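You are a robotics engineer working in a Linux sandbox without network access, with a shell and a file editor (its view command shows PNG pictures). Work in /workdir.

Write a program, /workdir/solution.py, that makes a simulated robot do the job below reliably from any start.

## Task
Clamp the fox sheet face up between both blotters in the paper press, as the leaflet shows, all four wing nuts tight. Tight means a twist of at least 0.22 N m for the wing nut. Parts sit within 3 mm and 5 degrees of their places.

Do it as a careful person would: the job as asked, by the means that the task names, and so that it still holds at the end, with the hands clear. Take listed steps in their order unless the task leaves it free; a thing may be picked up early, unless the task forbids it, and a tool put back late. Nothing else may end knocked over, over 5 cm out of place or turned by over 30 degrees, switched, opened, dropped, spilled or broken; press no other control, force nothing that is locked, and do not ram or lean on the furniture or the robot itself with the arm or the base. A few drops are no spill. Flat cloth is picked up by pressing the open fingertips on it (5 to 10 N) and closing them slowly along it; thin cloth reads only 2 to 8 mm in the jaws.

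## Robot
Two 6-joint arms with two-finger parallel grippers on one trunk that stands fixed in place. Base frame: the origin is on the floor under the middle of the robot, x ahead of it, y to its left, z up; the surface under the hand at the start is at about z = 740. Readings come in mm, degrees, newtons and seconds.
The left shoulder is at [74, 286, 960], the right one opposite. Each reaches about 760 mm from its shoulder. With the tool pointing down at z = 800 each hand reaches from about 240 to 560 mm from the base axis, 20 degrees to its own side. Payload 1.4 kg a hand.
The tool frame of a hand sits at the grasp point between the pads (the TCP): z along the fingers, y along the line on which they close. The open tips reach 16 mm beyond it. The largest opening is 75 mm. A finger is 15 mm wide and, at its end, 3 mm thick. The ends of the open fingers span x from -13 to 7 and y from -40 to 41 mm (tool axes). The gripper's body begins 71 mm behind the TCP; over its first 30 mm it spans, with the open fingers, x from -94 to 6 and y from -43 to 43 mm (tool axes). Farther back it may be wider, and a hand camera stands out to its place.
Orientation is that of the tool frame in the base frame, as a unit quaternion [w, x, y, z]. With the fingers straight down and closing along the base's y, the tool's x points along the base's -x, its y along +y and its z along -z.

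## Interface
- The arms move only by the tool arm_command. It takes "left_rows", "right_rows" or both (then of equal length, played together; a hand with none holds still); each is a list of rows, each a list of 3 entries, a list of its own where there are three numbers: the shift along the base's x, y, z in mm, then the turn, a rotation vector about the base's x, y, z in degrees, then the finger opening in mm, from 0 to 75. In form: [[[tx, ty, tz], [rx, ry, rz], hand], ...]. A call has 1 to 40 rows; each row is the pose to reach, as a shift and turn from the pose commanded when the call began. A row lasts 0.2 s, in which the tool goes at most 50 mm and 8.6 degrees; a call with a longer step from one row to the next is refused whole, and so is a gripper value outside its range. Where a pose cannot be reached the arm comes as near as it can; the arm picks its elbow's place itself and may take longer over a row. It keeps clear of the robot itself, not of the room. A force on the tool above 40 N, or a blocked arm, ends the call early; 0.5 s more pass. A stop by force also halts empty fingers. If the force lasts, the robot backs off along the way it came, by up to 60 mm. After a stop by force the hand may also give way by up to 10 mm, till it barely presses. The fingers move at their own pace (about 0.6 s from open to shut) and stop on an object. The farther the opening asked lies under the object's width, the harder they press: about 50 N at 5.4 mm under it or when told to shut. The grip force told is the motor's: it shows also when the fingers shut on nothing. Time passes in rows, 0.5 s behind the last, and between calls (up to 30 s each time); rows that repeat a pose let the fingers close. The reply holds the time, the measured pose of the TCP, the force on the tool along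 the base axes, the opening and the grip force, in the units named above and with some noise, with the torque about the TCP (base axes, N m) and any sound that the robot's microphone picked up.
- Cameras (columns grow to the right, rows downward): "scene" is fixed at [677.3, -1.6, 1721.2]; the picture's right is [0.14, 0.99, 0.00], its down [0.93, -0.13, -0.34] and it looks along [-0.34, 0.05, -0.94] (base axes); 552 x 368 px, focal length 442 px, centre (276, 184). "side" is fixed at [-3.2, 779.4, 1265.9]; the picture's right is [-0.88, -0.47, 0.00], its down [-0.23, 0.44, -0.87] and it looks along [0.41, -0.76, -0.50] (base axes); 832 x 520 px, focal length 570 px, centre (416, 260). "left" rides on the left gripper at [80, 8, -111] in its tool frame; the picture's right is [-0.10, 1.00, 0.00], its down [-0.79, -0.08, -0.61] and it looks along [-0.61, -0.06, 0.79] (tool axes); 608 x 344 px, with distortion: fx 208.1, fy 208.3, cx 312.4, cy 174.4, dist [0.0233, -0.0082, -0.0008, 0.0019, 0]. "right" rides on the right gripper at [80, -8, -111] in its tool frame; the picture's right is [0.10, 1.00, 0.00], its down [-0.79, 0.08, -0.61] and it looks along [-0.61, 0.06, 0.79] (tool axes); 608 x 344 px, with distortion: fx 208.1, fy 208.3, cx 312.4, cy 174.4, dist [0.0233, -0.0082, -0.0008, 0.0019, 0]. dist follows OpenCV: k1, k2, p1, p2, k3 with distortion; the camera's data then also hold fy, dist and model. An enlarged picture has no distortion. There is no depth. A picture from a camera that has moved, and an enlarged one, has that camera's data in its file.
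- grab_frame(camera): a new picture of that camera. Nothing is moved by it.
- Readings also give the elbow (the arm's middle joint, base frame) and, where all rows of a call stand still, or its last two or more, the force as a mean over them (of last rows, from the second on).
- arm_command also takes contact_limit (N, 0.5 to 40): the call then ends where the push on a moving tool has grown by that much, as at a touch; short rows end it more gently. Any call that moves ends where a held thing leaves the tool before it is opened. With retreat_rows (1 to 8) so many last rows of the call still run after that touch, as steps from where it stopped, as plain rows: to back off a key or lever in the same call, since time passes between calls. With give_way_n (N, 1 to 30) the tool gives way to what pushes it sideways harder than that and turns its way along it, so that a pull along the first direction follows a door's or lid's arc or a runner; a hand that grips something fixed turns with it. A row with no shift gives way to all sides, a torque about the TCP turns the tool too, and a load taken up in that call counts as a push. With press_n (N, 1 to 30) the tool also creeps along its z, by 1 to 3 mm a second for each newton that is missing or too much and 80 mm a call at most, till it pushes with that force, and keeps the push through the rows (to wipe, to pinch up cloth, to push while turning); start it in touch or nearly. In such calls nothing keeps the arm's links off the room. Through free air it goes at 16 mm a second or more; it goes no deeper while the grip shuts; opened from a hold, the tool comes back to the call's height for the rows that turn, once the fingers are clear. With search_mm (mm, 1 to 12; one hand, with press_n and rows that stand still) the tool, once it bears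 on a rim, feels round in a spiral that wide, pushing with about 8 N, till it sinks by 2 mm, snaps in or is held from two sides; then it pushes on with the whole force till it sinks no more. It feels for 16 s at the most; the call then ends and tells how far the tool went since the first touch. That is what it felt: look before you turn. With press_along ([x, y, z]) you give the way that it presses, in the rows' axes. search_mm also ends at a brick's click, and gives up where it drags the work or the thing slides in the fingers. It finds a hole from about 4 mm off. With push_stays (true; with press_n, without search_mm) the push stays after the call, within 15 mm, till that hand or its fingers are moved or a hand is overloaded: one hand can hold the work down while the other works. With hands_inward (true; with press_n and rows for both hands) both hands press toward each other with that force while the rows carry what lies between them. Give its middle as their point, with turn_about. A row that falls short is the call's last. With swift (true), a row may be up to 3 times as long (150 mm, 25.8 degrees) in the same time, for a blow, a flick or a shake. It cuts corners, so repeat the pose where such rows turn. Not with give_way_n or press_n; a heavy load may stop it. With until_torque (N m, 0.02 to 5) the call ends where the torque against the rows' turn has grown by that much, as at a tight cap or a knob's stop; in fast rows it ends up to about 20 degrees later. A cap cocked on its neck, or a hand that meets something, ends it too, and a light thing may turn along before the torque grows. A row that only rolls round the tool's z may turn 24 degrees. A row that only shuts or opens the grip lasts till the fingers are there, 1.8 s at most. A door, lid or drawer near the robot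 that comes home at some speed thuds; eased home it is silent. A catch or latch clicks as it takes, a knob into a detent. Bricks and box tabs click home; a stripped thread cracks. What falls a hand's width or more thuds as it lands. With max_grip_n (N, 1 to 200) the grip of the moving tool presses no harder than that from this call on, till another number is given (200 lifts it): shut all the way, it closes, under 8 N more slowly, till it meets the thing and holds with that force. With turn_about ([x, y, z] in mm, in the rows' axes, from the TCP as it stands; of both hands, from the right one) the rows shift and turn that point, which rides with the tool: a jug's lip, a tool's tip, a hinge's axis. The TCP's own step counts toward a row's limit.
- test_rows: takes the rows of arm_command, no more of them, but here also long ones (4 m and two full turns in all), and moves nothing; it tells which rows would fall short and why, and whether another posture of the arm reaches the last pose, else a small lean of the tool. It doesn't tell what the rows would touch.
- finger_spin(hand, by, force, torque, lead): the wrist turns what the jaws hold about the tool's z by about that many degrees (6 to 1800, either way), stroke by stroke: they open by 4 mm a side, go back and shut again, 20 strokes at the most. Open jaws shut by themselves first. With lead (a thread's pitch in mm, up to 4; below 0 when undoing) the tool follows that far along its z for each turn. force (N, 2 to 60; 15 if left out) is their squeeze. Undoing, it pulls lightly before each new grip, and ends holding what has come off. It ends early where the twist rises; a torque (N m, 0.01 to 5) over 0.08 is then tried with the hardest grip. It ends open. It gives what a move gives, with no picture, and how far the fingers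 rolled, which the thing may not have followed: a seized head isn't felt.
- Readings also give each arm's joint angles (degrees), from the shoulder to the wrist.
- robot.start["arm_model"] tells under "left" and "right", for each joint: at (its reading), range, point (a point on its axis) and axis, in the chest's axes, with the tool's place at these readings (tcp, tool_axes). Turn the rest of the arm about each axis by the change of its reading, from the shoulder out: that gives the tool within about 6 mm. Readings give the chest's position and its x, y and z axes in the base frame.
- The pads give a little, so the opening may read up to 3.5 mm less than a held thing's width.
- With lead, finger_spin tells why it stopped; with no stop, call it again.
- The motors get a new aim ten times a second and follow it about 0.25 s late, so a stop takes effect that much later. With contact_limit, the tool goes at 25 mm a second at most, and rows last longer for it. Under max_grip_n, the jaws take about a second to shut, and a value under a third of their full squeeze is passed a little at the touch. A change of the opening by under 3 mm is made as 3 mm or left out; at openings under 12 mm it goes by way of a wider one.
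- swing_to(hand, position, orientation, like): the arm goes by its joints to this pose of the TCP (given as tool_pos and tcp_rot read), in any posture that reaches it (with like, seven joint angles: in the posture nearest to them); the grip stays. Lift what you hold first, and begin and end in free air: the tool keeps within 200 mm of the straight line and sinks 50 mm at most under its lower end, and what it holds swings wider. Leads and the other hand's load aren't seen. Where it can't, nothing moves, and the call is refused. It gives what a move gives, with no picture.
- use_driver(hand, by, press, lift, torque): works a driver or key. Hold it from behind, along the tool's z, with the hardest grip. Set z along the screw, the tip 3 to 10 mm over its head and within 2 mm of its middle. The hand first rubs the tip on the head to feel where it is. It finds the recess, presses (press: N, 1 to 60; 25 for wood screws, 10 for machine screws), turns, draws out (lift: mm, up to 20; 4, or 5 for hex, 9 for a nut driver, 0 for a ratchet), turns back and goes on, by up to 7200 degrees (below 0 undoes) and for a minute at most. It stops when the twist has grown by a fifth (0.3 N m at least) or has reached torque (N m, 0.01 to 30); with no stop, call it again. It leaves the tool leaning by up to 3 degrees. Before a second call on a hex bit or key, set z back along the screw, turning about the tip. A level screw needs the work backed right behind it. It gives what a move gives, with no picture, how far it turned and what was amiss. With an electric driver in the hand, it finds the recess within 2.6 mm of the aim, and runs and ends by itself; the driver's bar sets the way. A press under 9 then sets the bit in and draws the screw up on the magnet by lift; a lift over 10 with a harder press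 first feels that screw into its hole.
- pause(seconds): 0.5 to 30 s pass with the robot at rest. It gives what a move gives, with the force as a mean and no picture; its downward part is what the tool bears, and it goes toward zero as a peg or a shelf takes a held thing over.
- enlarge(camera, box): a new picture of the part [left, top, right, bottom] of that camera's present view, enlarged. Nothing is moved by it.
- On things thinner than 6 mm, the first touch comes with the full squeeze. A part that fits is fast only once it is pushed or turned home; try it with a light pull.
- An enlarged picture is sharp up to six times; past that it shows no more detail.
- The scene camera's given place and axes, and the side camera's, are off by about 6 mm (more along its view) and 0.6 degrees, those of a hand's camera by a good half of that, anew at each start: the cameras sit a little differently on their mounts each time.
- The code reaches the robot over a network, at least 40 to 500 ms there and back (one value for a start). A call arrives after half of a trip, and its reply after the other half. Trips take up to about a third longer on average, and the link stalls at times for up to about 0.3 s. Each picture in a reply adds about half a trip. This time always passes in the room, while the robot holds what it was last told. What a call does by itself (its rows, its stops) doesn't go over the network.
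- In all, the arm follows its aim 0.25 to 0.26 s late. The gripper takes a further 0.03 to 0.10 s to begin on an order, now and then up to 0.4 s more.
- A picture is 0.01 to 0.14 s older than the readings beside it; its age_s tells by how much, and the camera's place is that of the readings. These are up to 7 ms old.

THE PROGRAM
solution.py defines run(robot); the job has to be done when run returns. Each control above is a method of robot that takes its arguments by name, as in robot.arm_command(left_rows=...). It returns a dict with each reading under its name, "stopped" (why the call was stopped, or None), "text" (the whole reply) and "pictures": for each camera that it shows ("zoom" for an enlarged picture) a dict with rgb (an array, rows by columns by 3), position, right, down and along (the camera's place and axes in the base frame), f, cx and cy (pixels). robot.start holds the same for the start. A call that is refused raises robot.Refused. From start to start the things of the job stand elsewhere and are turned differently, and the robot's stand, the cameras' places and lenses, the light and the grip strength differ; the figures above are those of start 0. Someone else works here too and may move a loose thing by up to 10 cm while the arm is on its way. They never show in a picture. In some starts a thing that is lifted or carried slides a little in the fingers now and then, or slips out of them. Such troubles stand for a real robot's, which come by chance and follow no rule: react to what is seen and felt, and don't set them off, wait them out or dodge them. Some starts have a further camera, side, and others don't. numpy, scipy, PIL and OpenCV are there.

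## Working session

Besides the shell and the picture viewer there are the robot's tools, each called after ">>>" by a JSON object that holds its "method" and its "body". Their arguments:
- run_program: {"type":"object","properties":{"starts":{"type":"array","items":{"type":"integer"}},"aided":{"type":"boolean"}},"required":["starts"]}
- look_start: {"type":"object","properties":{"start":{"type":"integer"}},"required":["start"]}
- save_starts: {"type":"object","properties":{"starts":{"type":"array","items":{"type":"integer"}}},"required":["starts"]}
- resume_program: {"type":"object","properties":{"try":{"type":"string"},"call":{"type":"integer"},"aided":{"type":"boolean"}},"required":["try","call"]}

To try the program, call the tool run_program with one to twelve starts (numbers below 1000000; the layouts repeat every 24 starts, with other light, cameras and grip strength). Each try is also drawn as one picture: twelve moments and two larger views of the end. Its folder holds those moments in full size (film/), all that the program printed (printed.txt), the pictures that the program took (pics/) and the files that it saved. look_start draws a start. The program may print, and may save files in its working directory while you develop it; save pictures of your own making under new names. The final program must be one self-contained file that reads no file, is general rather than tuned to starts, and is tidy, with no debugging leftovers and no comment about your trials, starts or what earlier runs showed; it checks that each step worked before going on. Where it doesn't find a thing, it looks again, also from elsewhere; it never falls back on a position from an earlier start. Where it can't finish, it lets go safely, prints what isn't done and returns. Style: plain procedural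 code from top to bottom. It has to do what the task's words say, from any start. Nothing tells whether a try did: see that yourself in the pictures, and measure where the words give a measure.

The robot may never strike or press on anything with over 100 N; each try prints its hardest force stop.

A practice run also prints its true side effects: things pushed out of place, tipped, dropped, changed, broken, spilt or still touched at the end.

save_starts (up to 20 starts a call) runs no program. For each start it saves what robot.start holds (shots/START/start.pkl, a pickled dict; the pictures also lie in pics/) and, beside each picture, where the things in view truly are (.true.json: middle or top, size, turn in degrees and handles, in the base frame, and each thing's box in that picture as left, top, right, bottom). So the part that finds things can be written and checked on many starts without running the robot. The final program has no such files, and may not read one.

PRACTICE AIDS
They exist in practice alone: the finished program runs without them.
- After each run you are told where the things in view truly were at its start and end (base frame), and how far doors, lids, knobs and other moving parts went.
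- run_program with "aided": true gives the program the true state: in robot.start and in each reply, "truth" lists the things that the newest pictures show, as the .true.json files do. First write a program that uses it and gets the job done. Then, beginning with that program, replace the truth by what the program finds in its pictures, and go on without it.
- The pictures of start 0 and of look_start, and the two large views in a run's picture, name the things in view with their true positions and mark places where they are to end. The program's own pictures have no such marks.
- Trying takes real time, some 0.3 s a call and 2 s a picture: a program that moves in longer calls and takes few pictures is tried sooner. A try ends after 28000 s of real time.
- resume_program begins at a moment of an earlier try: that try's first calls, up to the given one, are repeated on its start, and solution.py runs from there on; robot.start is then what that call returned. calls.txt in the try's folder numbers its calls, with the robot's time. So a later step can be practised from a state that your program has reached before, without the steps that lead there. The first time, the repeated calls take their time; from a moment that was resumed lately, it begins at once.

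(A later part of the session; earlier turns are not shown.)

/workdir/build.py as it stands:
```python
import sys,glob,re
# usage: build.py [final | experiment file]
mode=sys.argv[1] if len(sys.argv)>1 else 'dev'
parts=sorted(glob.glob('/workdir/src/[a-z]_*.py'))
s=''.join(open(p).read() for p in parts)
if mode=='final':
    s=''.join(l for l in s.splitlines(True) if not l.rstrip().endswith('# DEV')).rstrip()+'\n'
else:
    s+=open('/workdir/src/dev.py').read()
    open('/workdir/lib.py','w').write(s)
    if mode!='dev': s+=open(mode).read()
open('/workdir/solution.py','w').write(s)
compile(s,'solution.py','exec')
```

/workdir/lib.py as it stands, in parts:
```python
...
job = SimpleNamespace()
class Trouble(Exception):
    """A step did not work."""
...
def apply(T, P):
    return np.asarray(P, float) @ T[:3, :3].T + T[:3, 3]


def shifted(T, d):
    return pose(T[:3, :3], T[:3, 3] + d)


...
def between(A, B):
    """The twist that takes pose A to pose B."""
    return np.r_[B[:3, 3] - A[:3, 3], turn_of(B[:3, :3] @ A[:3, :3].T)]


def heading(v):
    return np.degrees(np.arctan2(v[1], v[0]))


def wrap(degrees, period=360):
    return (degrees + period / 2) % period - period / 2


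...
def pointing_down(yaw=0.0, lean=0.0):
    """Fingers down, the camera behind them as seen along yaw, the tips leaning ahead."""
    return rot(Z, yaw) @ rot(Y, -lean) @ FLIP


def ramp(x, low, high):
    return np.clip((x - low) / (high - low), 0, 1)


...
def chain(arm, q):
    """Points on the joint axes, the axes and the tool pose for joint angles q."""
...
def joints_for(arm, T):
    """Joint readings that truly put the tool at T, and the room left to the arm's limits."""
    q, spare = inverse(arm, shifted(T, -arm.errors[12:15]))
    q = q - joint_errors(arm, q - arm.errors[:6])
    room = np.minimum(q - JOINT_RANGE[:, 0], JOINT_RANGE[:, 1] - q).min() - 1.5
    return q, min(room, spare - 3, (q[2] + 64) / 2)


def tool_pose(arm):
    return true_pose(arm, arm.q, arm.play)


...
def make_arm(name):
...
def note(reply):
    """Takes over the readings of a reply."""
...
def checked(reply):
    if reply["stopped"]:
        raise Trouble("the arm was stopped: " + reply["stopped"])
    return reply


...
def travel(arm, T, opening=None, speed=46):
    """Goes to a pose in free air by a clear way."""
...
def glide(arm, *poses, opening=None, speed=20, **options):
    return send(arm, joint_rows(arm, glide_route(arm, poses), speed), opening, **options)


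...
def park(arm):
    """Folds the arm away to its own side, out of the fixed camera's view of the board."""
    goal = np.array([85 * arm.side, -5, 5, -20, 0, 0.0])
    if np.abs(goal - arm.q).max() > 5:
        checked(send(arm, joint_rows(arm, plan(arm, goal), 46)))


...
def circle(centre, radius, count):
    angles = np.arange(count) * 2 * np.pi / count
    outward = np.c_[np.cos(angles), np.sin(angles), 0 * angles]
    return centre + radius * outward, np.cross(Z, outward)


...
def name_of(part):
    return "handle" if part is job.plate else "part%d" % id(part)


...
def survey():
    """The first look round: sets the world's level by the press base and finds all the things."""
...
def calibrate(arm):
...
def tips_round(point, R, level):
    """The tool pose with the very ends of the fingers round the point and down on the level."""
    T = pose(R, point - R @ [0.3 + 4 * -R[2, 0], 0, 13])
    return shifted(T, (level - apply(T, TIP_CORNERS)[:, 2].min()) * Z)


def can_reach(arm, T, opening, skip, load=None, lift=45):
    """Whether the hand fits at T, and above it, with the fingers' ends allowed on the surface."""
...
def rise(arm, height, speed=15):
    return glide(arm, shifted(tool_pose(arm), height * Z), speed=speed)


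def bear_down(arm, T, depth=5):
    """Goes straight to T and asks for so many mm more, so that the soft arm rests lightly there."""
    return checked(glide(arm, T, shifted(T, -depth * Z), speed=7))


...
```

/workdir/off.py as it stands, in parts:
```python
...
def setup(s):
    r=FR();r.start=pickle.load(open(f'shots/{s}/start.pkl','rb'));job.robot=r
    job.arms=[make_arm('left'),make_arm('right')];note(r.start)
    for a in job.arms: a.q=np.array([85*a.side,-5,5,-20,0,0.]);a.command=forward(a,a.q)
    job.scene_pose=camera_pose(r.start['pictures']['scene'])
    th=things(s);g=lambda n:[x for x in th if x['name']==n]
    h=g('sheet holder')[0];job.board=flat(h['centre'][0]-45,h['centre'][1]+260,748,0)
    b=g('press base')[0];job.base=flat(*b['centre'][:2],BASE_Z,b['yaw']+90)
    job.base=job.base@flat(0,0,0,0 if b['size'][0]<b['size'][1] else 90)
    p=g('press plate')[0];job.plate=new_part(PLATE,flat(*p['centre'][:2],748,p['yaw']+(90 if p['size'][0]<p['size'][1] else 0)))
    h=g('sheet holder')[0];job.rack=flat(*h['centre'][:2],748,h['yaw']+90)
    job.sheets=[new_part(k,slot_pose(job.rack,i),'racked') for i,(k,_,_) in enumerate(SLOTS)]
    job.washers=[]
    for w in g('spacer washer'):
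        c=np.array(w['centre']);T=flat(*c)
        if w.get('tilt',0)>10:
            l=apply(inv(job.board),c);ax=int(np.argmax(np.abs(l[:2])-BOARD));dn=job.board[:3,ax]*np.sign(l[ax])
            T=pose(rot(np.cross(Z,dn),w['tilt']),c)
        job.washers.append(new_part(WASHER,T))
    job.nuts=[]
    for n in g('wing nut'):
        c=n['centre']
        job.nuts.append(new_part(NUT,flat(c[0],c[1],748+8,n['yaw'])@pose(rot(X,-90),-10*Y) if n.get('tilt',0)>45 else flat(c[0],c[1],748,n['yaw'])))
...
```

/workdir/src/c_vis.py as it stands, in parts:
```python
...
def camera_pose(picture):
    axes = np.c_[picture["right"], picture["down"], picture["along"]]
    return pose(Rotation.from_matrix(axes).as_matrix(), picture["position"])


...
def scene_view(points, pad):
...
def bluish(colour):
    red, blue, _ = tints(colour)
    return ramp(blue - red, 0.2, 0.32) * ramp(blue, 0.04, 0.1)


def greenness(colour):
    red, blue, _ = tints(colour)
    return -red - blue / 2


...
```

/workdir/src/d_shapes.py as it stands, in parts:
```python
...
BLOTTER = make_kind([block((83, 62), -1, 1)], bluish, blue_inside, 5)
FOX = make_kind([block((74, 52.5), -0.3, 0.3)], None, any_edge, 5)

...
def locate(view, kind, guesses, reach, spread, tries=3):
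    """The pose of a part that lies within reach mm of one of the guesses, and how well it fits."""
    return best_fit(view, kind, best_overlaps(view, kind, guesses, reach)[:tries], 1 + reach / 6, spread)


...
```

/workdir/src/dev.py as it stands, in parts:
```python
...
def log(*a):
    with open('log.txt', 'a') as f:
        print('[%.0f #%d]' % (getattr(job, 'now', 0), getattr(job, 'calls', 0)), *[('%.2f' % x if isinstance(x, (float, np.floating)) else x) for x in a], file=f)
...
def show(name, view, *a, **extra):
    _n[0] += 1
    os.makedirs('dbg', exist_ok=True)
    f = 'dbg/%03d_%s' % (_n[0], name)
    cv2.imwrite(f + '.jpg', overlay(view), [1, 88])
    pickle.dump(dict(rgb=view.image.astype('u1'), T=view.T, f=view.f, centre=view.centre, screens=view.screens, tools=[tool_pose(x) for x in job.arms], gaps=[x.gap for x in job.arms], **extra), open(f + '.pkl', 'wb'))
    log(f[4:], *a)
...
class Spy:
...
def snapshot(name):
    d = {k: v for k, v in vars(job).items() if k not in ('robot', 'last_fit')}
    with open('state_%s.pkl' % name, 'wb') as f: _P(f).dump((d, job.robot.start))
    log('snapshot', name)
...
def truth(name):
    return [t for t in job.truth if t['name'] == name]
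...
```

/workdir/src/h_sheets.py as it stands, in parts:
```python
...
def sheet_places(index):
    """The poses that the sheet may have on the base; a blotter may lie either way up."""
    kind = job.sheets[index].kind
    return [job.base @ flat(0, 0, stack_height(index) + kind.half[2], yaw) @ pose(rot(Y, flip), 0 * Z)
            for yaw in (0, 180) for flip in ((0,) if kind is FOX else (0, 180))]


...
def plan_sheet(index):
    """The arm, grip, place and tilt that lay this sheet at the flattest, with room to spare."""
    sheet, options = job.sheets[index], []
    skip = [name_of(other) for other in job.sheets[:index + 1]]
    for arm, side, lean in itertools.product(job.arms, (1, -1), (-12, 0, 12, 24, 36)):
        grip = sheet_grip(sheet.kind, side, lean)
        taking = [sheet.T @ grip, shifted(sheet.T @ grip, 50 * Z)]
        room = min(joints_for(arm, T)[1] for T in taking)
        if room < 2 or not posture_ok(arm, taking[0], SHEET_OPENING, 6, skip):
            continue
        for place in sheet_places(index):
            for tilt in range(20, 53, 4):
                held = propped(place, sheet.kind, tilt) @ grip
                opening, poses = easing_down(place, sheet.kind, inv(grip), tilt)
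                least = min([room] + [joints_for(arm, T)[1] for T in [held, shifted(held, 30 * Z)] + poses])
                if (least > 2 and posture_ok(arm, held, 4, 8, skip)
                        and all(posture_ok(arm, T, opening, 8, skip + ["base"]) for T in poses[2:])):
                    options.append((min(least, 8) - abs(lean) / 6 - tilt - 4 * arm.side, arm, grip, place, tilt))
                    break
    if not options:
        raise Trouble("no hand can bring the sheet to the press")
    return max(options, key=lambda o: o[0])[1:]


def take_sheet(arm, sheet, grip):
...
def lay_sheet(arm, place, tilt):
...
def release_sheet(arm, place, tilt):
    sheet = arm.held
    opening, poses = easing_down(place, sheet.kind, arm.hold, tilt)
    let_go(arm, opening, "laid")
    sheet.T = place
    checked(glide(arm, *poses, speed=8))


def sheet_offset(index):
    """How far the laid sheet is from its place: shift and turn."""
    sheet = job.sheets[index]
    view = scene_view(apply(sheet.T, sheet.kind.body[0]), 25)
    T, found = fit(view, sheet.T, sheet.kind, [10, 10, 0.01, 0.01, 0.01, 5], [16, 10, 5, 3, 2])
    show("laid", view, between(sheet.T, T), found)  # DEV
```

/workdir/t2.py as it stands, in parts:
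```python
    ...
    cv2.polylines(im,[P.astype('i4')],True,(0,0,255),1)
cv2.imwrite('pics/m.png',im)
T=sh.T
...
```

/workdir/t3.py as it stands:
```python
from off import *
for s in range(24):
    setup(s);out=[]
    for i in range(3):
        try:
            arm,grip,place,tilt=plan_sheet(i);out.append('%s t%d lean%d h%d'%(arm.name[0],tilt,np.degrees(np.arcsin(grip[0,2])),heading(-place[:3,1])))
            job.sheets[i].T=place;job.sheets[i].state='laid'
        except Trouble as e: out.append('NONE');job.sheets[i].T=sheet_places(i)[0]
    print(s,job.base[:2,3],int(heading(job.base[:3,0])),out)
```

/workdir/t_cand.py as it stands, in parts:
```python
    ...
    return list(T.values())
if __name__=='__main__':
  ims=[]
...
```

```bash
cd /workdir && python3 - <<'E'
p='off.py';s=open(p).read()
s=s.replace("h=g('sheet holder')[0];job.board=","h=dict(centre=np.add(g('fox sheet')[0]['centre'],[0,-49,0]),yaw=-90);job.board=")
s=s.replace("h=g('sheet holder')[0];job.rack","job.rack")
open(p,'w').write(s)
E
time python3 t3.py
```

```text
0 [503.  34.] 3 ['NONE', 'r t32 lean-12 h92', 'r t28 lean-12 h92']
1 [508. 200.] 0 ['r t32 lean-24 h90', 'r t20 lean-36 h90', 'r t20 lean-24 h90']
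2 [508. 200.] 0 ['r t32 lean-24 h90', 'r t20 lean-36 h90', 'r t20 lean-24 h90']
3 [558. 150.] 0 ['r t32 lean-36 h90', 'r t20 lean-36 h90', 'r t20 lean-24 h90']
4 [508. 150.] 0 ['r t32 lean-24 h90', 'r t20 lean-24 h90', 'r t20 lean-24 h90']
5 [560. 167.] -1 ['r t48 lean-36 h89', 'r t20 lean-36 h89', 'r t24 lean-36 h89']
6 [508.   0.] 0 ['r t32 lean-12 h90', 'r t20 lean-12 h90', 'r t20 lean-12 h90']
7 [508. 100.] 0 ['r t32 lean-24 h90', 'r t20 lean-24 h90', 'r t20 lean-12 h90']
8 [558. 200.] 0 ['r t32 lean-36 h90', 'r t20 lean-36 h90', 'r t20 lean-36 h90']
9 [508. 100.] 0 ['r t32 lean-24 h90', 'r t20 lean-24 h90', 'r t20 lean-12 h90']
10 [558. 200.] 0 ['r t32 lean-36 h90', 'r t20 lean-36 h90', 'r t20 lean-36 h90']
11 [458.   0.] 0 ['r t32 lean-12 h90', 'r t20 lean0 h90', 'r t20 lean-12 h90']
12 [458. 200.] 0 ['l t20 lean-36 h-90', 'r t20 lean-36 h90', 'r t20 lean-12 h90']
13 [458. 100.] 0 ['r t32 lean-12 h90', 'r t20 lean-12 h90', 'r t20 lean-12 h90']
14 [508.   0.] 0 ['r t32 lean-12 h90', 'r t20 lean-12 h90', 'r t20 lean-12 h90']
15 [508.  50.] 0 ['r t32 lean-12 h90', 'r t20 lean-12 h90', 'r t20 lean-12 h90']
16 [458.  50.] 0 ['r t32 lean-12 h90', 'r t20 lean-12 h90', 'r t20 lean-12 h90']
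17 [508. 100.] 0 ['r t32 lean-24 h90', 'r t20 lean-24 h90', 'r t20 lean-12 h90']
18 [508. 150.] 0 ['r t32 lean-24 h90', 'r t20 lean-24 h90', 'r t20 lean-24 h90']
19 [458.  50.] 0 ['r t32 lean-12 h90', 'r t20 lean-12 h90', 'r t20 lean-12 h90']
20 [466.  19.] 1 ['r t40 lean-12 h91', 'r t24 lean-12 h91', 'r t24 lean-12 h91']
21 [558.  50.] 0 ['r t32 lean-24 h90', 'r t20 lean-24 h90', 'r t20 lean-24 h90']
22 [433. 144.] -91 ['r t20 lean-12 h-1', 'l t32 lean-36 h-1', 'r t20 lean-12 h-1']
23 [532. 166.] 165 ['r t20 lean-36 h74', 'r t20 lean-36 h74', 'r t20 lean-24 h74']
real	0m11.160s
user	0m11.234s
sys	0m0.063s
```

```bash
cd /workdir && python3 - <<'E'
p='/workdir/src/h_sheets.py';s=open(p).read()
s=s.replace("range(20, 53, 4)","range(20, 70, 4)")
a=s.index('def sheet_offset')
s=s[:a]+'''def see_laid_sheet(index, reach=25):
    """Finds a sheet on the base; returns the twist that would take it to its place."""
    sheet = job.sheets[index]
    place = min(sheet_places(index), key=lambda T: np.linalg.norm(between(T, sheet.T)[3:]))
    view = scene_view(apply(sheet.T, sheet.kind.body[0]), reach + 5)
    spread = [10, 10, 0.01, 0.01, 0.01, 5]
    T, found = locate(view, sheet.kind, [sheet.T], reach, spread)
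    show("laid", view, index, between(place, T), found)  # DEV
    if found < 0.4:
        raise Trouble("a sheet is not on the base")
    sheet.T = T
    return between(T, place)


def nudge_sheet(index):
    """Slides a sheet to its place under the closed fingertips."""
    sheet = job.sheets[index]
    top = apply(sheet.T, 0 * Z) + sheet.kind.half[2] * Z
    options = []
    for arm, lean, turn in itertools.product(job.arms, (25, 35, 45), (0, -40, 40)):
        T = tips_round(top, pointing_down(heading(top - arm.root) + turn, lean), top[2])
        if can_reach(arm, T, 0, [name_of(other) for other in job.sheets[:index + 1]]):
            options.append((min(joints_for(arm, T)[1], 15) - lean / 5 - abs(turn) / 10 - 4 * arm.side, arm, T))
    _, arm, T = max(options, key=lambda o: o[0])
    travel(arm, shifted(T, 25 * Z), 0)
    bear_down(arm, T, 5)
    for _ in range(6):
        off = see_laid_sheet(index, 8)
        log("nudge", off, between(T, tool_pose(arm)), arm.force)  # DEV
        if np.hypot(*off[:2]) < 1:
            break
        checked(glide(arm, shifted(tool_pose(arm), off[:3] - 4 * Z), speed=4))
    checked(rise(arm, 25, 8))
    park(arm)


'''
open(p,'w').write(s)
p='/workdir/src/c_vis.py';s=open(p).read()
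s=s.replace('''def greenness(colour):''','''def papery(colour):
    return (1 - bluish(colour)) * ramp(colour.max(-1), 60, 110)


def greenness(colour):''')
open(p,'w').write(s)
p='/workdir/src/d_shapes.py';s=open(p).read()
s=s.replace("-0.3, 0.3)], None, any_edge, 5)","-0.3, 0.3)], papery, any_edge, 5)")
open(p,'w').write(s)
E
cat > common.py <<'E'
def begin(robot):
    job.robot=Spy(robot)
    job.arms=[make_arm('left'),make_arm('right')];note(robot.start)
    job.scene_pose=camera_pose(robot.start['pictures']['scene'])
    job.nuts=job.washers=[]
    for a in job.arms: park(a)
    survey()
    for a in job.arms:
        calibrate(a)
        if a.name=='left': park(a)
    snapshot('cal')
def rel(*names):
    job.robot.grab_frame(camera='scene')
    b=truth('press base')[0]
    log('TRUE',[(t['name'][:3],np.subtract(t['centre'],b['centre']).tolist(),wrap(t['yaw']-b['yaw'],180)) for name in names for t in truth(name) if t['tilt'] not in (88,92)])
E
cat >> src/dev.py < common.py; rm common.py
cat > exp5.py <<'E'
def run(robot):
    begin(robot);L,R=job.arms
    for i in range(3):
        arm,grip,place,tilt=plan_sheet(i);log('PLAN',arm.name,tilt,grip[:3,2])
        take_sheet(arm,job.sheets[i],grip)
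        lay_sheet(arm,place,tilt);snapshot('touch%d'%i)
        release_sheet(arm,place,tilt)
        park(arm)
        off=see_laid_sheet(i);rel('blotter','fox sheet');snapshot('laid%d'%i)
        if np.hypot(*off[:2])>1.5:
            nudge_sheet(i);see_laid_sheet(i);rel('blotter','fox sheet')
    snapshot('sheets')
E
python3 build.py exp5.py
```

```text
(no output)
```

>>> {"method": "run_program", "body": {"starts": [9,3,11], "aided": true}}

```text
start 9: the program ran to its end; ended at 244 s after 179 calls; force stops 0; side effects: none; picture: runs/019_start9/film.png
truly, at the start (base frame, mm): press base middle [508.0, 100.0, 776.0], turned -90.0 degrees; blotter middle [533.0, -158.0, 815.0], turned 90.0 degrees; fox sheet middle [533.0, -111.0, 805.0], turned -90.0 degrees; blotter middle [533.0, -208.0, 815.0], turned 90.0 degrees; press plate middle [523.0, 355.0, 767.0], turned -90.0 degrees; spacer washer middle [341.0, 387.0, 752.0], turned 169.0 degrees; spacer washer middle [358.0, 223.0, 752.0], turned 139.0 degrees; spacer washer middle [415.0, 476.0, 752.0], turned 172.0 degrees; spacer washer middle [322.0, 489.0, 749.0], turned 23.0 degrees; wing nut middle [376.0, -60.0, 758.0], turned 160.0 degrees; wing nut middle [376.0, -122.0, 758.0], turned 175.0 degrees; wing nut middle [376.0, -184.0, 758.0], turned -170.0 degrees; wing nut middle [376.0, -246.0, 758.0], turned -155.0 degrees; press drawing board middle [488.0, 100.0, 744.0], turned -90.0 degrees; sheet holder middle [533.0, -160.0, 762.0], turned -90.0 degrees
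truly, at the end (base frame, mm): press base middle [508.0, 100.0, 776.0], turned -90.0 degrees; blotter middle [511.0, 95.0, 771.0], turned -91.0 degrees; fox sheet middle [510.0, 94.0, 772.0], turned -90.0 degrees; blotter middle [511.0, 106.0, 774.0], turned -90.0 degrees; press plate middle [523.0, 355.0, 767.0], turned -90.0 degrees; spacer washer middle [341.0, 387.0, 752.0], turned 169.0 degrees; spacer washer middle [358.0, 223.0, 752.0], turned 139.0 degrees; spacer washer middle [415.0, 476.0, 752.0], turned 172.0 degrees; spacer washer middle [322.0, 489.0, 749.0], turned 24.0 degrees; wing nut middle [376.0, -60.0, 758.0], turned 160.0 degrees; wing nut middle [376.0, -122.0, 758.0], turned 175.0 degrees; wing nut middle [376.0, -184.0, 758.0], turned -170.0 degrees; wing nut middle [376.0, -246.0, 758.0], turned -155.0 degrees

start 3: the program crashed; ended at 57 s after 35 calls; force stops 0; side effects: none; picture: runs/019_start3/film.png
truly, at the start (base frame, mm): press base middle [558.0, 150.0, 776.0], turned -90.0 degrees; blotter middle [583.0, -108.0, 815.0], turned 90.0 degrees; fox sheet middle [583.0, -61.0, 805.0], turned -90.0 degrees; blotter middle [583.0, -158.0, 815.0], turned 90.0 degrees; press plate middle [597.0, 409.0, 767.0], turned -86.0 degrees; spacer washer middle [384.0, 523.0, 752.0], turned -89.0 degrees; spacer washer middle [381.0, 188.0, 752.0], turned 137.0 degrees; spacer washer middle [374.0, 273.0, 750.0], turned 17.0 degrees; spacer washer middle [536.0, 539.0, 752.0], turned 101.0 degrees; wing nut middle [426.0, -10.0, 758.0], turned 160.0 degrees; wing nut middle [438.0, -86.0, 756.0], turned 70.0 degrees; wing nut middle [441.0, -143.0, 756.0], turned -55.0 degrees; wing nut middle [426.0,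 -196.0, 758.0], turned -155.0 degrees; folded shirt middle [503.0, -595.0, 771.0], turned -89.0 degrees; folded shirt middle [513.0, -591.0, 750.0], turned -91.0 degrees
truly, at the end (base frame, mm): press base middle [558.0, 150.0, 776.0], turned -90.0 degrees; blotter middle [583.0, -108.0, 815.0], turned 90.0 degrees; fox sheet middle [583.0, -61.0, 805.0], turned -90.0 degrees; blotter middle [583.0, -158.0, 815.0], turned 90.0 degrees; press plate middle [597.0, 409.0, 767.0], turned -86.0 degrees; spacer washer middle [384.0, 523.0, 752.0], turned -89.0 degrees; spacer washer middle [381.0, 188.0, 752.0], turned 137.0 degrees; spacer washer middle [374.0, 273.0, 750.0], turned 17.0 degrees; spacer washer middle [536.0, 539.0, 752.0], turned 101.0 degrees; wing nut middle [426.0, -10.0, 758.0], turned 160.0 degrees; wing nut middle [438.0, -86.0, 756.0], turned 70.0 degrees; wing nut middle [441.0, -143.0, 756.0], turned -55.0 degrees; wing nut middle [426.0, -196.0, 758.0], turned -155.0 degrees
Traceback (most recent call last):
  File "solution.py", line 1436, in run
    begin(robot);L,R=job.arms
    ~~~~~^^^^^^^
  File "solution.py", line 1428, in begin
    calibrate(a)
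    ~~~~~~~~~^^^
  File "solution.py", line 1077, in calibrate
    for q, T in calibration_poses(arm):
                ~~~~~~~~~~~~~~~~~^^^^^
  File "solution.py", line 1048, in calibration_poses
    raise Trouble("the %s hand cannot look at the press base" % arm.name)
<run_path>.Trouble: the right hand cannot look at the press base

start 11: the program ran to its end; ended at 271 s after 163 calls; force stops 0; side effects: none; picture: runs/019_start11/film.png
truly, at the start (base frame, mm): press base middle [458.0, 0.0, 776.0], turned -90.0 degrees; blotter middle [483.0, -258.0, 815.0], turned 90.0 degrees; fox sheet middle [483.0, -211.0, 805.0], turned -90.0 degrees; blotter middle [483.0, -308.0, 815.0], turned 90.0 degrees; press plate middle [470.0, 355.0, 767.0], turned 163.0 degrees; spacer washer middle [340.0, 150.0, 752.0], turned 110.0 degrees; spacer washer middle [274.0, 48.0, 750.0], turned -38.0 degrees; spacer washer middle [497.0, 171.0, 752.0], turned 154.0 degrees; spacer washer middle [273.0, 106.0, 750.0], turned 154.0 degrees; wing nut middle [326.0, -160.0, 758.0], turned 160.0 degrees; wing nut middle [326.0, -222.0, 758.0], turned 175.0 degrees; wing nut middle [320.0, -295.0, 756.0], turned -64.0 degrees; wing nut middle [326.0, -346.0, 758.0], turned -155.0 degrees; sheet holder middle [483.0, -260.0, 762.0], turned -90.0 degrees; press drawing board middle [438.0, 0.0, 744.0], turned -90.0 degrees
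truly, at the end (base frame, mm): press base middle [458.0, 0.0, 776.0], turned -90.0 degrees; blotter middle [457.0, 5.0, 771.0], turned -90.0 degrees; fox sheet middle [459.0, 2.0, 772.0], turned -89.0 degrees; blotter middle [459.0, -1.0, 774.0], turned -90.0 degrees; press plate middle [470.0, 355.0, 767.0], turned 163.0 degrees; spacer washer middle [340.0, 150.0, 752.0], turned 110.0 degrees; spacer washer middle [274.0, 48.0, 750.0], turned -37.0 degrees; spacer washer middle [497.0, 171.0, 752.0], turned 154.0 degrees; spacer washer middle [273.0, 106.0, 749.0], turned 154.0 degrees; wing nut middle [326.0, -160.0, 758.0], turned 160.0 degrees; wing nut middle [326.0, -222.0, 758.0], turned 175.0 degrees; wing nut middle [321.0, -297.0, 756.0], turned -63.0 degrees; wing nut middle [326.0, -346.0, 758.0], turned -155.0 degrees
```

```bash
cd /workdir && for d in runs/019* runs/020* runs/021*; do echo $d; sed -n '/snapshot cal/,$p' $d/log.txt | grep -v 'snapshot\|_held\|gap'; tail -3 $d/printed.txt; done
```

```text
runs/019_start11
[83 #49] PLAN right 32 [-0.21 -0.98  0.  ]
[89 #51] 024_sheet [-1.99 -1.   -0.46  0.28 -0.04 -0.08] 0.97
[111 #67] touch [-0.39  1.2   1.66  1.07 -0.24  0.07] [0.2 0.3 0.6]
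[122 #71] 029_laid 0 [-1.04  5.19 -0.    0.    0.   -0.2 ] 0.99
[122 #72] TRUE [('blo', [-1.0, 5.0, -5.0], 0.0)]
[130 #75] 030_laid 0 [-1.05  4.89 -0.    0.    0.   -0.18] 0.99
[130 #75] nudge [ 1.05 -4.89  0.   -0.   -0.    0.18] [-0.45  1.16 -2.39  0.55  0.14  0.21] [0.6 0.6 2.5]
[133 #77] 031_laid 0 [-1.03  4.91 -0.    0.    0.   -0.18] 0.99
[133 #77] nudge [ 1.03 -4.91  0.   -0.   -0.    0.18] [-0.65  1.34 -2.27  1.41  0.47  0.39] [-0.7  0.9  1.8]
[134 #79] 032_laid 0 [-1.01  4.9  -0.    0.    0.   -0.19] 0.99
[134 #79] nudge [ 1.01 -4.9   0.   -0.   -0.    0.19] [-0.78  1.09 -2.23  2.31  0.29  0.48] [0.9 1.  2.9]
[136 #81] 033_laid 0 [-0.98  4.9  -0.    0.    0.   -0.17] 0.99
[136 #81] nudge [ 0.98 -4.9   0.   -0.   -0.    0.17] [-0.73  0.84 -2.26  3.15  0.68  0.88] [1.1 1.1 3.8]
[138 #83] 034_laid 0 [-0.95  4.91 -0.    0.    0.   -0.17] 0.99
[138 #83] nudge [ 0.95 -4.91  0.   -0.   -0.    0.17] [-0.5   0.56 -2.24  4.13  1.    1.3 ] [0.8 1.7 2.8]
[139 #85] 035_laid 0 [-0.93  4.91  0.    0.    0.   -0.17] 0.99
[139 #85] nudge [ 0.93 -4.91 -0.   -0.   -0.    0.17] [-0.37  0.41 -2.29  4.88  1.34  1.72] [0.  0.1 2.2]
[148 #89] 036_laid 0 [-0.87  5.23 -0.    0.    0.   -0.21] 0.99
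[148 #90] TRUE [('blo', [-1.0, 5.0, -5.0], 0.0)]
[148 #90] PLAN right 20 [-0.21 -0.98  0.  ]
[154 #92] 037_sheet [-0.97 -1.91 -0.06 -0.42  0.08 -0.09] 0.87
[178 #109] touch [-0.59  0.61 -0.43  0.37  0.11  0.16] [-0.1 -1.   1.2]
[188 #113] 042_laid 1 [-0.08  1.67 -0.    0.   -0.    0.87] 1.00
[188 #114] TRUE [('blo', [-1.0, 5.0, -5.0], 0.0), ('fox', [0.0, 2.0, -4.0], 1.0)]
[196 #117] 043_laid 1 [-0.03  1.63 -0.    0.   -0.    0.89] 0.99
[196 #117] nudge [ 0.03 -1.63  0.   -0.    0.   -0.89] [-0.38  2.02 -1.78  0.53 -0.07  0.04] [1.  0.2 0.1]
[198 #119] 044_laid 1 [ 0.66  2.08 -0.    0.   -0.    0.92] 0.99
[198 #119] nudge [-0.66 -2.08  0.   -0.    0.   -0.92] [-0.89  3.46 -2.12  1.03  0.11  0.38] [-0.3 -0.2  1. ]
[200 #121] 045_laid 1 [ 0.66  2.04 -0.    0.   -0.    0.92] 0.99
[200 #121] nudge [-0.66 -2.04  0.   -0.    0.   -0.92] [-0.72  3.72 -2.08  1.34 -0.04  0.35] [0.4 0.8 4.2]
[201 #123] 046_laid 1 [ 0.68  2.04 -0.    0.   -0.    0.92] 1.00
[201 #123] nudge [-0.68 -2.04  0.   -0.    0.   -0.92] [-0.73  3.55 -2.02  1.75 -0.13  0.31] [0.1 1.6 3. ]
[203 #125] 047_laid 1 [ 0.69  2.05 -0.    0.   -0.    0.91] 1.00
[203 #125] nudge [-0.69 -2.05  0.   -0.    0.   -0.91] [-0.75  3.49 -1.87  2.13 -0.24  0.38] [ 1.  -0.3  3.8]
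[205 #127] 048_laid 1 [ 0.71  2.07 -0.    0.   -0.    0.92] 1.00
[205 #127] nudge [-0.71 -2.07  0.   -0.    0.   -0.92] [-0.97  3.56 -1.97  2.38 -0.29  0.46] [-0.4  0.6  3.6]
[214 #131] 049_laid 1 [ 0.62  2.11 -0.    0.   -0.    0.89] 1.00
[214 #132] TRUE [('blo', [-1.0, 5.0, -5.0], 0.0), ('fox', [1.0, 2.0, -4.0], 1.0)]
[214 #132] PLAN right 20 [-0.21 -0.98  0.  ]
[219 #134] 050_sheet [-1.71 -2.54 -0.24 -0.    0.02 -0.08] 0.90
[241 #149] touch [-0.71  0.32 -2.13 -0.21  0.09  0.14] [-1.1 -0.5  0.3]
[250 #153] 055_laid 2 [-0.25  5.42  0.    0.    0.   -0.09] 0.72
[250 #154] TRUE [('blo', [-1.0, 5.0, -5.0], 0.0), ('blo', [0.0, -1.0, -2.0], 0.0), ('fox', [1.0, 2.0, -4.0], 1.0)]
[259 #157] 056_laid 2 [ 0.18 -1.7   0.    0.    0.    0.62] 0.94
[259 #157] nudge [-0.18  1.7  -0.   -0.   -0.   -0.62] [-0.93  3.55 -1.82  0.91  0.06  0.1 ] [0.6 0.4 1.2]
[262 #159] 057_laid 2 [0.92 0.37 0.   0.   0.   0.32] 0.49
[262 #159] nudge [-0.92 -0.37 -0.   -0.   -0.   -0.32] [ 0.23  7.16 -2.26  1.51 -0.21  0.05] [-0.7 -1.8  1.7]
[270 #162] 058_laid 2 [-0.08  5.45  0.    0.    0.   -0.19] 0.60
[270 #163] TRUE [('blo', [-1.0, 5.0, -5.0], 0.0), ('blo', [1.0, -1.0, -2.0], 0.0), ('fox', [1.0, 2.0, -4.0], 1.0)]
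runs/019_start3
  File "solution.py", line 1048, in calibration_poses
    raise Trouble("the %s hand cannot look at the press base" % arm.name)
<run_path>.Trouble: the right hand cannot look at the press base
runs/019_start9
[66 #50] PLAN right 32 [-0.41 -0.91  0.  ]
[71 #52] 025_sheet [-1.38 -1.09 -0.26 -0.13  0.06  0.12] 0.97
[92 #72] touch [ 0.94  0.63  0.23  2.39 -0.71  0.12] [-1.  -0.4  1.2]
[102 #76] 030_laid 0 [ 2.48  1.44 -0.    0.   -0.    0.62] 0.97
[102 #77] TRUE [('blo', [3.0, 1.0, -5.0], 1.0)]
[110 #80] 031_laid 0 [ 2.43  1.55 -0.    0.   -0.    0.5 ] 0.88
[110 #80] nudge [-2.43 -1.55  0.   -0.    0.   -0.5 ] [ 1.34  0.95 -0.38  0.48 -0.24  0.03] [0.2 0.4 0.9]
[112 #82] 032_laid 0 [ 2.43  1.55 -0.    0.   -0.    0.5 ] 0.88
[112 #82] nudge [-2.43 -1.55  0.   -0.    0.   -0.5 ] [ 2.36  2.4   0.2   1.23 -1.    0.16] [1.8 0.5 0.4]
[113 #84] 033_laid 0 [ 2.43  1.55 -0.    0.   -0.    0.51] 0.88
[113 #84] nudge [-2.43 -1.55  0.   -0.    0.   -0.51] [ 2.78  3.57  0.17  1.79 -1.72  0.13] [ 1.1  1.1 -0.4]
[114 #86] 034_laid 0 [ 2.43  1.54 -0.    0.   -0.    0.51] 0.88
[114 #86] nudge [-2.43 -1.54  0.   -0.    0.   -0.51] [ 3.43  4.19 -0.03  2.3  -2.18  0.02] [ 0.5  0.7 -0.4]
[115 #88] 035_laid 0 [ 2.43  1.55 -0.    0.   -0.    0.5 ] 0.88
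[115 #88] nudge [-2.43 -1.55  0.   -0.    0.   -0.5 ] [ 4.31  4.96  0.12  3.05 -3.1   0.02] [ 1.6  0.1 -0.6]
[116 #90] 036_laid 0 [ 2.43  1.54 -0.    0.   -0.    0.51] 0.88
[116 #90] nudge [-2.43 -1.54  0.   -0.    0.   -0.51] [ 5.31  5.89  0.21  3.75 -3.88  0.01] [ 1.4  1.7 -0.1]
[125 #94] 037_laid 0 [ 2.51  1.51 -0.    0.   -0.    0.61] 0.97
[125 #95] TRUE [('blo', [3.0, 1.0, -5.0], 1.0)]
[125 #95] PLAN right 20 [-0.41 -0.91  0.  ]
[130 #97] 038_sheet [ 2.19 -3.48  0.2  -0.57  0.15 -0.23] 0.51
[147 #112] touch [-0.02  1.75  0.31  0.14 -0.23  0.41] [-2.2 -1.4  2.4]
[157 #116] 043_laid 1 [ 0.49 -4.64 -0.    0.   -0.   -0.29] 1.00
[157 #117] TRUE [('blo', [3.0, -5.0, -5.0], -1.0), ('fox', [1.0, -4.0, -4.0], 0.0)]
[166 #120] 044_laid 1 [ 0.94 -4.37 -0.    0.   -0.   -0.26] 0.99
[166 #120] nudge [-0.94  4.37  0.   -0.    0.    0.26] [ 0.23  3.03 -0.8   0.52 -0.21  0.35] [0.6 0.8 1.5]
[167 #122] 045_laid 1 [ 1.86 -3.06 -0.    0.   -0.   -0.28] 1.00
[167 #122] nudge [-1.86  3.06  0.   -0.    0.    0.28] [ 0.28  8.62 -0.82  0.66 -0.46  0.46] [-1.6 -1.3  0.6]
[169 #124] 046_laid 1 [ 1.99 -2.05 -0.    0.   -0.   -0.26] 1.00
[169 #124] nudge [-1.99  2.05  0.   -0.    0.    0.26] [ 0.08 12.59 -0.71  0.94 -0.63  0.64] [-2.  -1.8  1.2]
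[170 #126] 047_laid 1 [ 1.96 -1.97 -0.    0.   -0.   -0.26] 1.00
[170 #126] nudge [-1.96  1.97  0.   -0.    0.    0.26] [-1.13 16.58 -1.48  1.4  -0.97  0.82] [-1.8 -1.9  1.4]
[171 #128] 048_laid 1 [ 1.97 -1.79 -0.    0.   -0.   -0.26] 1.00
[171 #128] nudge [-1.97  1.79  0.   -0.    0.    0.26] [-1.03 19.24 -0.82  1.83 -1.46  0.89] [1.3 0.4 0.1]
[172 #130] 049_laid 1 [ 1.94 -1.66 -0.    0.   -0.   -0.25] 1.00
[172 #130] nudge [-1.94  1.66  0.   -0.    0.    0.25] [-1.62 22.14 -0.69  2.   -1.93  1.  ] [0.7 0.5 1.1]
[181 #134] 050_laid 1 [ 1.56 -1.13 -0.    0.   -0.   -0.26] 1.00
[181 #135] TRUE [('blo', [3.0, -5.0, -5.0], -1.0), ('fox', [2.0, -1.0, -4.0], 0.0)]
[181 #135] PLAN right 20 [-0.41 -0.91  0.  ]
[186 #137] 051_sheet [-2.41 -2.4  -0.45 -0.35  0.1  -0.64] 0.93
[208 #156] touch [-0.27  1.2  -1.21  1.75 -0.37  0.15] [-1.1  0.7  0.6]
[218 #160] 056_laid 2 [-0.41 -9.26 -0.    0.   -0.    0.84] 0.91
[218 #161] TRUE [('blo', [3.0, -5.0, -5.0], -1.0), ('blo', [0.0, -9.0, -2.0], 1.0), ('fox', [2.0, -6.0, -4.0], 0.0)]
[226 #164] 057_laid 2 [-0.8  -5.33 -0.    0.   -0.   -0.48] 0.75
[226 #164] nudge [ 0.8   5.33  0.   -0.    0.    0.48] [-0.04  1.89 -1.47  0.39  0.12  0.36] [ 0.4 -0.3  0.8]
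[228 #166] 058_laid 2 [ 3.14 -6.1  -0.    0.   -0.    0.92] 1.00
[228 #166] nudge [-3.14  6.1   0.   -0.    0.   -0.92] [ 1.64  8.24 -1.37  0.67 -0.05  0.54] [-1.6 -1.8  0.9]
[229 #168] 059_laid 2 [ 3.84 -3.93 -0.    0.   -0.    0.95] 0.96
[229 #168] nudge [-3.84  3.93  0.   -0.    0.   -0.95] [-0.03 16.87 -0.44  1.2  -0.62  0.83] [-0.7 -0.1  0.7]
[230 #170] 060_laid 2 [ 3.91 -3.09 -0.    0.   -0.    0.84] 0.93
[230 #170] nudge [-3.91  3.09  0.   -0.    0.   -0.84] [-2.88 21.91 -1.07  1.46 -1.07  0.75] [-0.4 -0.9  1.2]
[232 #172] 061_laid 2 [ 4.15  0.06 -0.    0.   -0.   -0.17] 0.92
[232 #172] nudge [-4.15 -0.06  0.   -0.    0.    0.17] [-2.94 25.34 -1.44  2.04 -1.71  0.54] [-0.4 -1.7  1. ]
[234 #174] 062_laid 2 [ 4.36 -4.71 -0.    0.    0.   -0.26] 0.61
[234 #174] nudge [-4.36  4.71  0.   -0.   -0.    0.26] [-2.8  26.76 -0.24  2.68 -2.71  0.2 ] [3.5 1.4 1.1]
[243 #178] 063_laid 2 [ 2.91  4.99 -0.    0.   -0.   -0.16] 0.90
[243 #179] TRUE [('blo', [3.0, -5.0, -5.0], -1.0), ('blo', [3.0, 6.0, -2.0], 0.0), ('fox', [2.0, -6.0, -4.0], 0.0)]
runs/020*
runs/021*sed: can't read runs/020*/log.txt: No such file or directory
tail: cannot open 'runs/020*/printed.txt' for reading: No such file or directory
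sed: can't read runs/021*/log.txt: No such file or directory
tail: cannot open 'runs/021*/printed.txt' for reading: No such file or directory
```

```bash
cd /workdir && cat > ana4.py <<'E'
from off import *
setup(9)
def moves(f):
    out=[]
    with open(f,'rb') as h:
        while True:
            try: out.append(pickle.load(h))
            except EOFError: return out
rows=[]
for f in sorted(glob.glob('runs/*/moves.pkl')):
    prev={}
    for name,C,q,held,F,M,gap,opt in moves(f):
        if name in prev: rows.append((f,name,C,prev[name],q,held,F,M))
        prev[name]=q
print(len(rows))
if __name__=='__main__':
    A=[];B=[]
    for f,name,C,q0,q,held,F,M in rows:
        arm=job.arms[name=='right'];P,ax,T=chain(arm,q)
        tau=(np.cross(T[:3,3]-P,F)/1000*ax).sum(1)+ax@M
        A.append(C[-1]-q);B.append(tau)
    A=np.array(A);B=np.array(B)
    for j in range(6):
        k=np.polyfit(A[:,j],B[:,j],1);print(j,'kp Nm/deg',k.round(3),'res',np.std(B[:,j]-np.polyval(k,A[:,j])).round(3),'range',A[:,j].min().round(2),A[:,j].max().round(2))
    im=np.full((620,1500,3),255,'u1')
    for j in range(6):
        ox,oy=(j%3)*500+250,(j//3)*310+155
        cv2.line(im,(ox-240,oy),(ox+240,oy),(200,200,200));cv2.line(im,(ox,oy-150),(ox,oy+150),(200,200,200))
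        for v in(-1,-.5,.5,1): cv2.line(im,(ox-240,int(oy-v*120)),(ox+240,int(oy-v*120)),(235,235,235))
        for u in (-10,-1,-.1,.1,1,10): cv2.line(im,(int(ox+28*np.arcsinh(u/.03)),oy-150),(int(ox+28*np.arcsinh(u/.03)),oy+150),(235,235,235))
        for (f,name,C,q0,q,held,F,M),e in zip(rows,A):
            col=(0,0,255) if '019_start9' in f else (0,150,0) if 'start11' in f else (255,0,0)
            cv2.circle(im,(int(ox+28*np.arcsinh((q-q0)[j]/.03)),int(oy-120*np.clip(e[j],-1.25,1.25))),2,col,-1 if name=='right' else 1)
        cv2.putText(im,'J%d'%(j+1),(ox-240,oy-130),0,.6,(0,0,0))
    cv2.imwrite('pics/m.png',im)
E
python3 ana4.py
```

```text
213
0 kp Nm/deg [-0.42  0.01] res 0.235 range -0.5 0.51
1 kp Nm/deg [-0.19 -0.1 ] res 0.486 range -1.29 1.24
2 kp Nm/deg [-0.54 -0.11] res 0.346 range -1.62 1.3
3 kp Nm/deg [ 0.06 -0.  ] res 0.284 range -1.42 1.31
4 kp Nm/deg [-0.01  0.01] res 0.107 range -0.76 1.01
5 kp Nm/deg [-0.04 -0.  ] res 0.047 range -0.66 0.89
```

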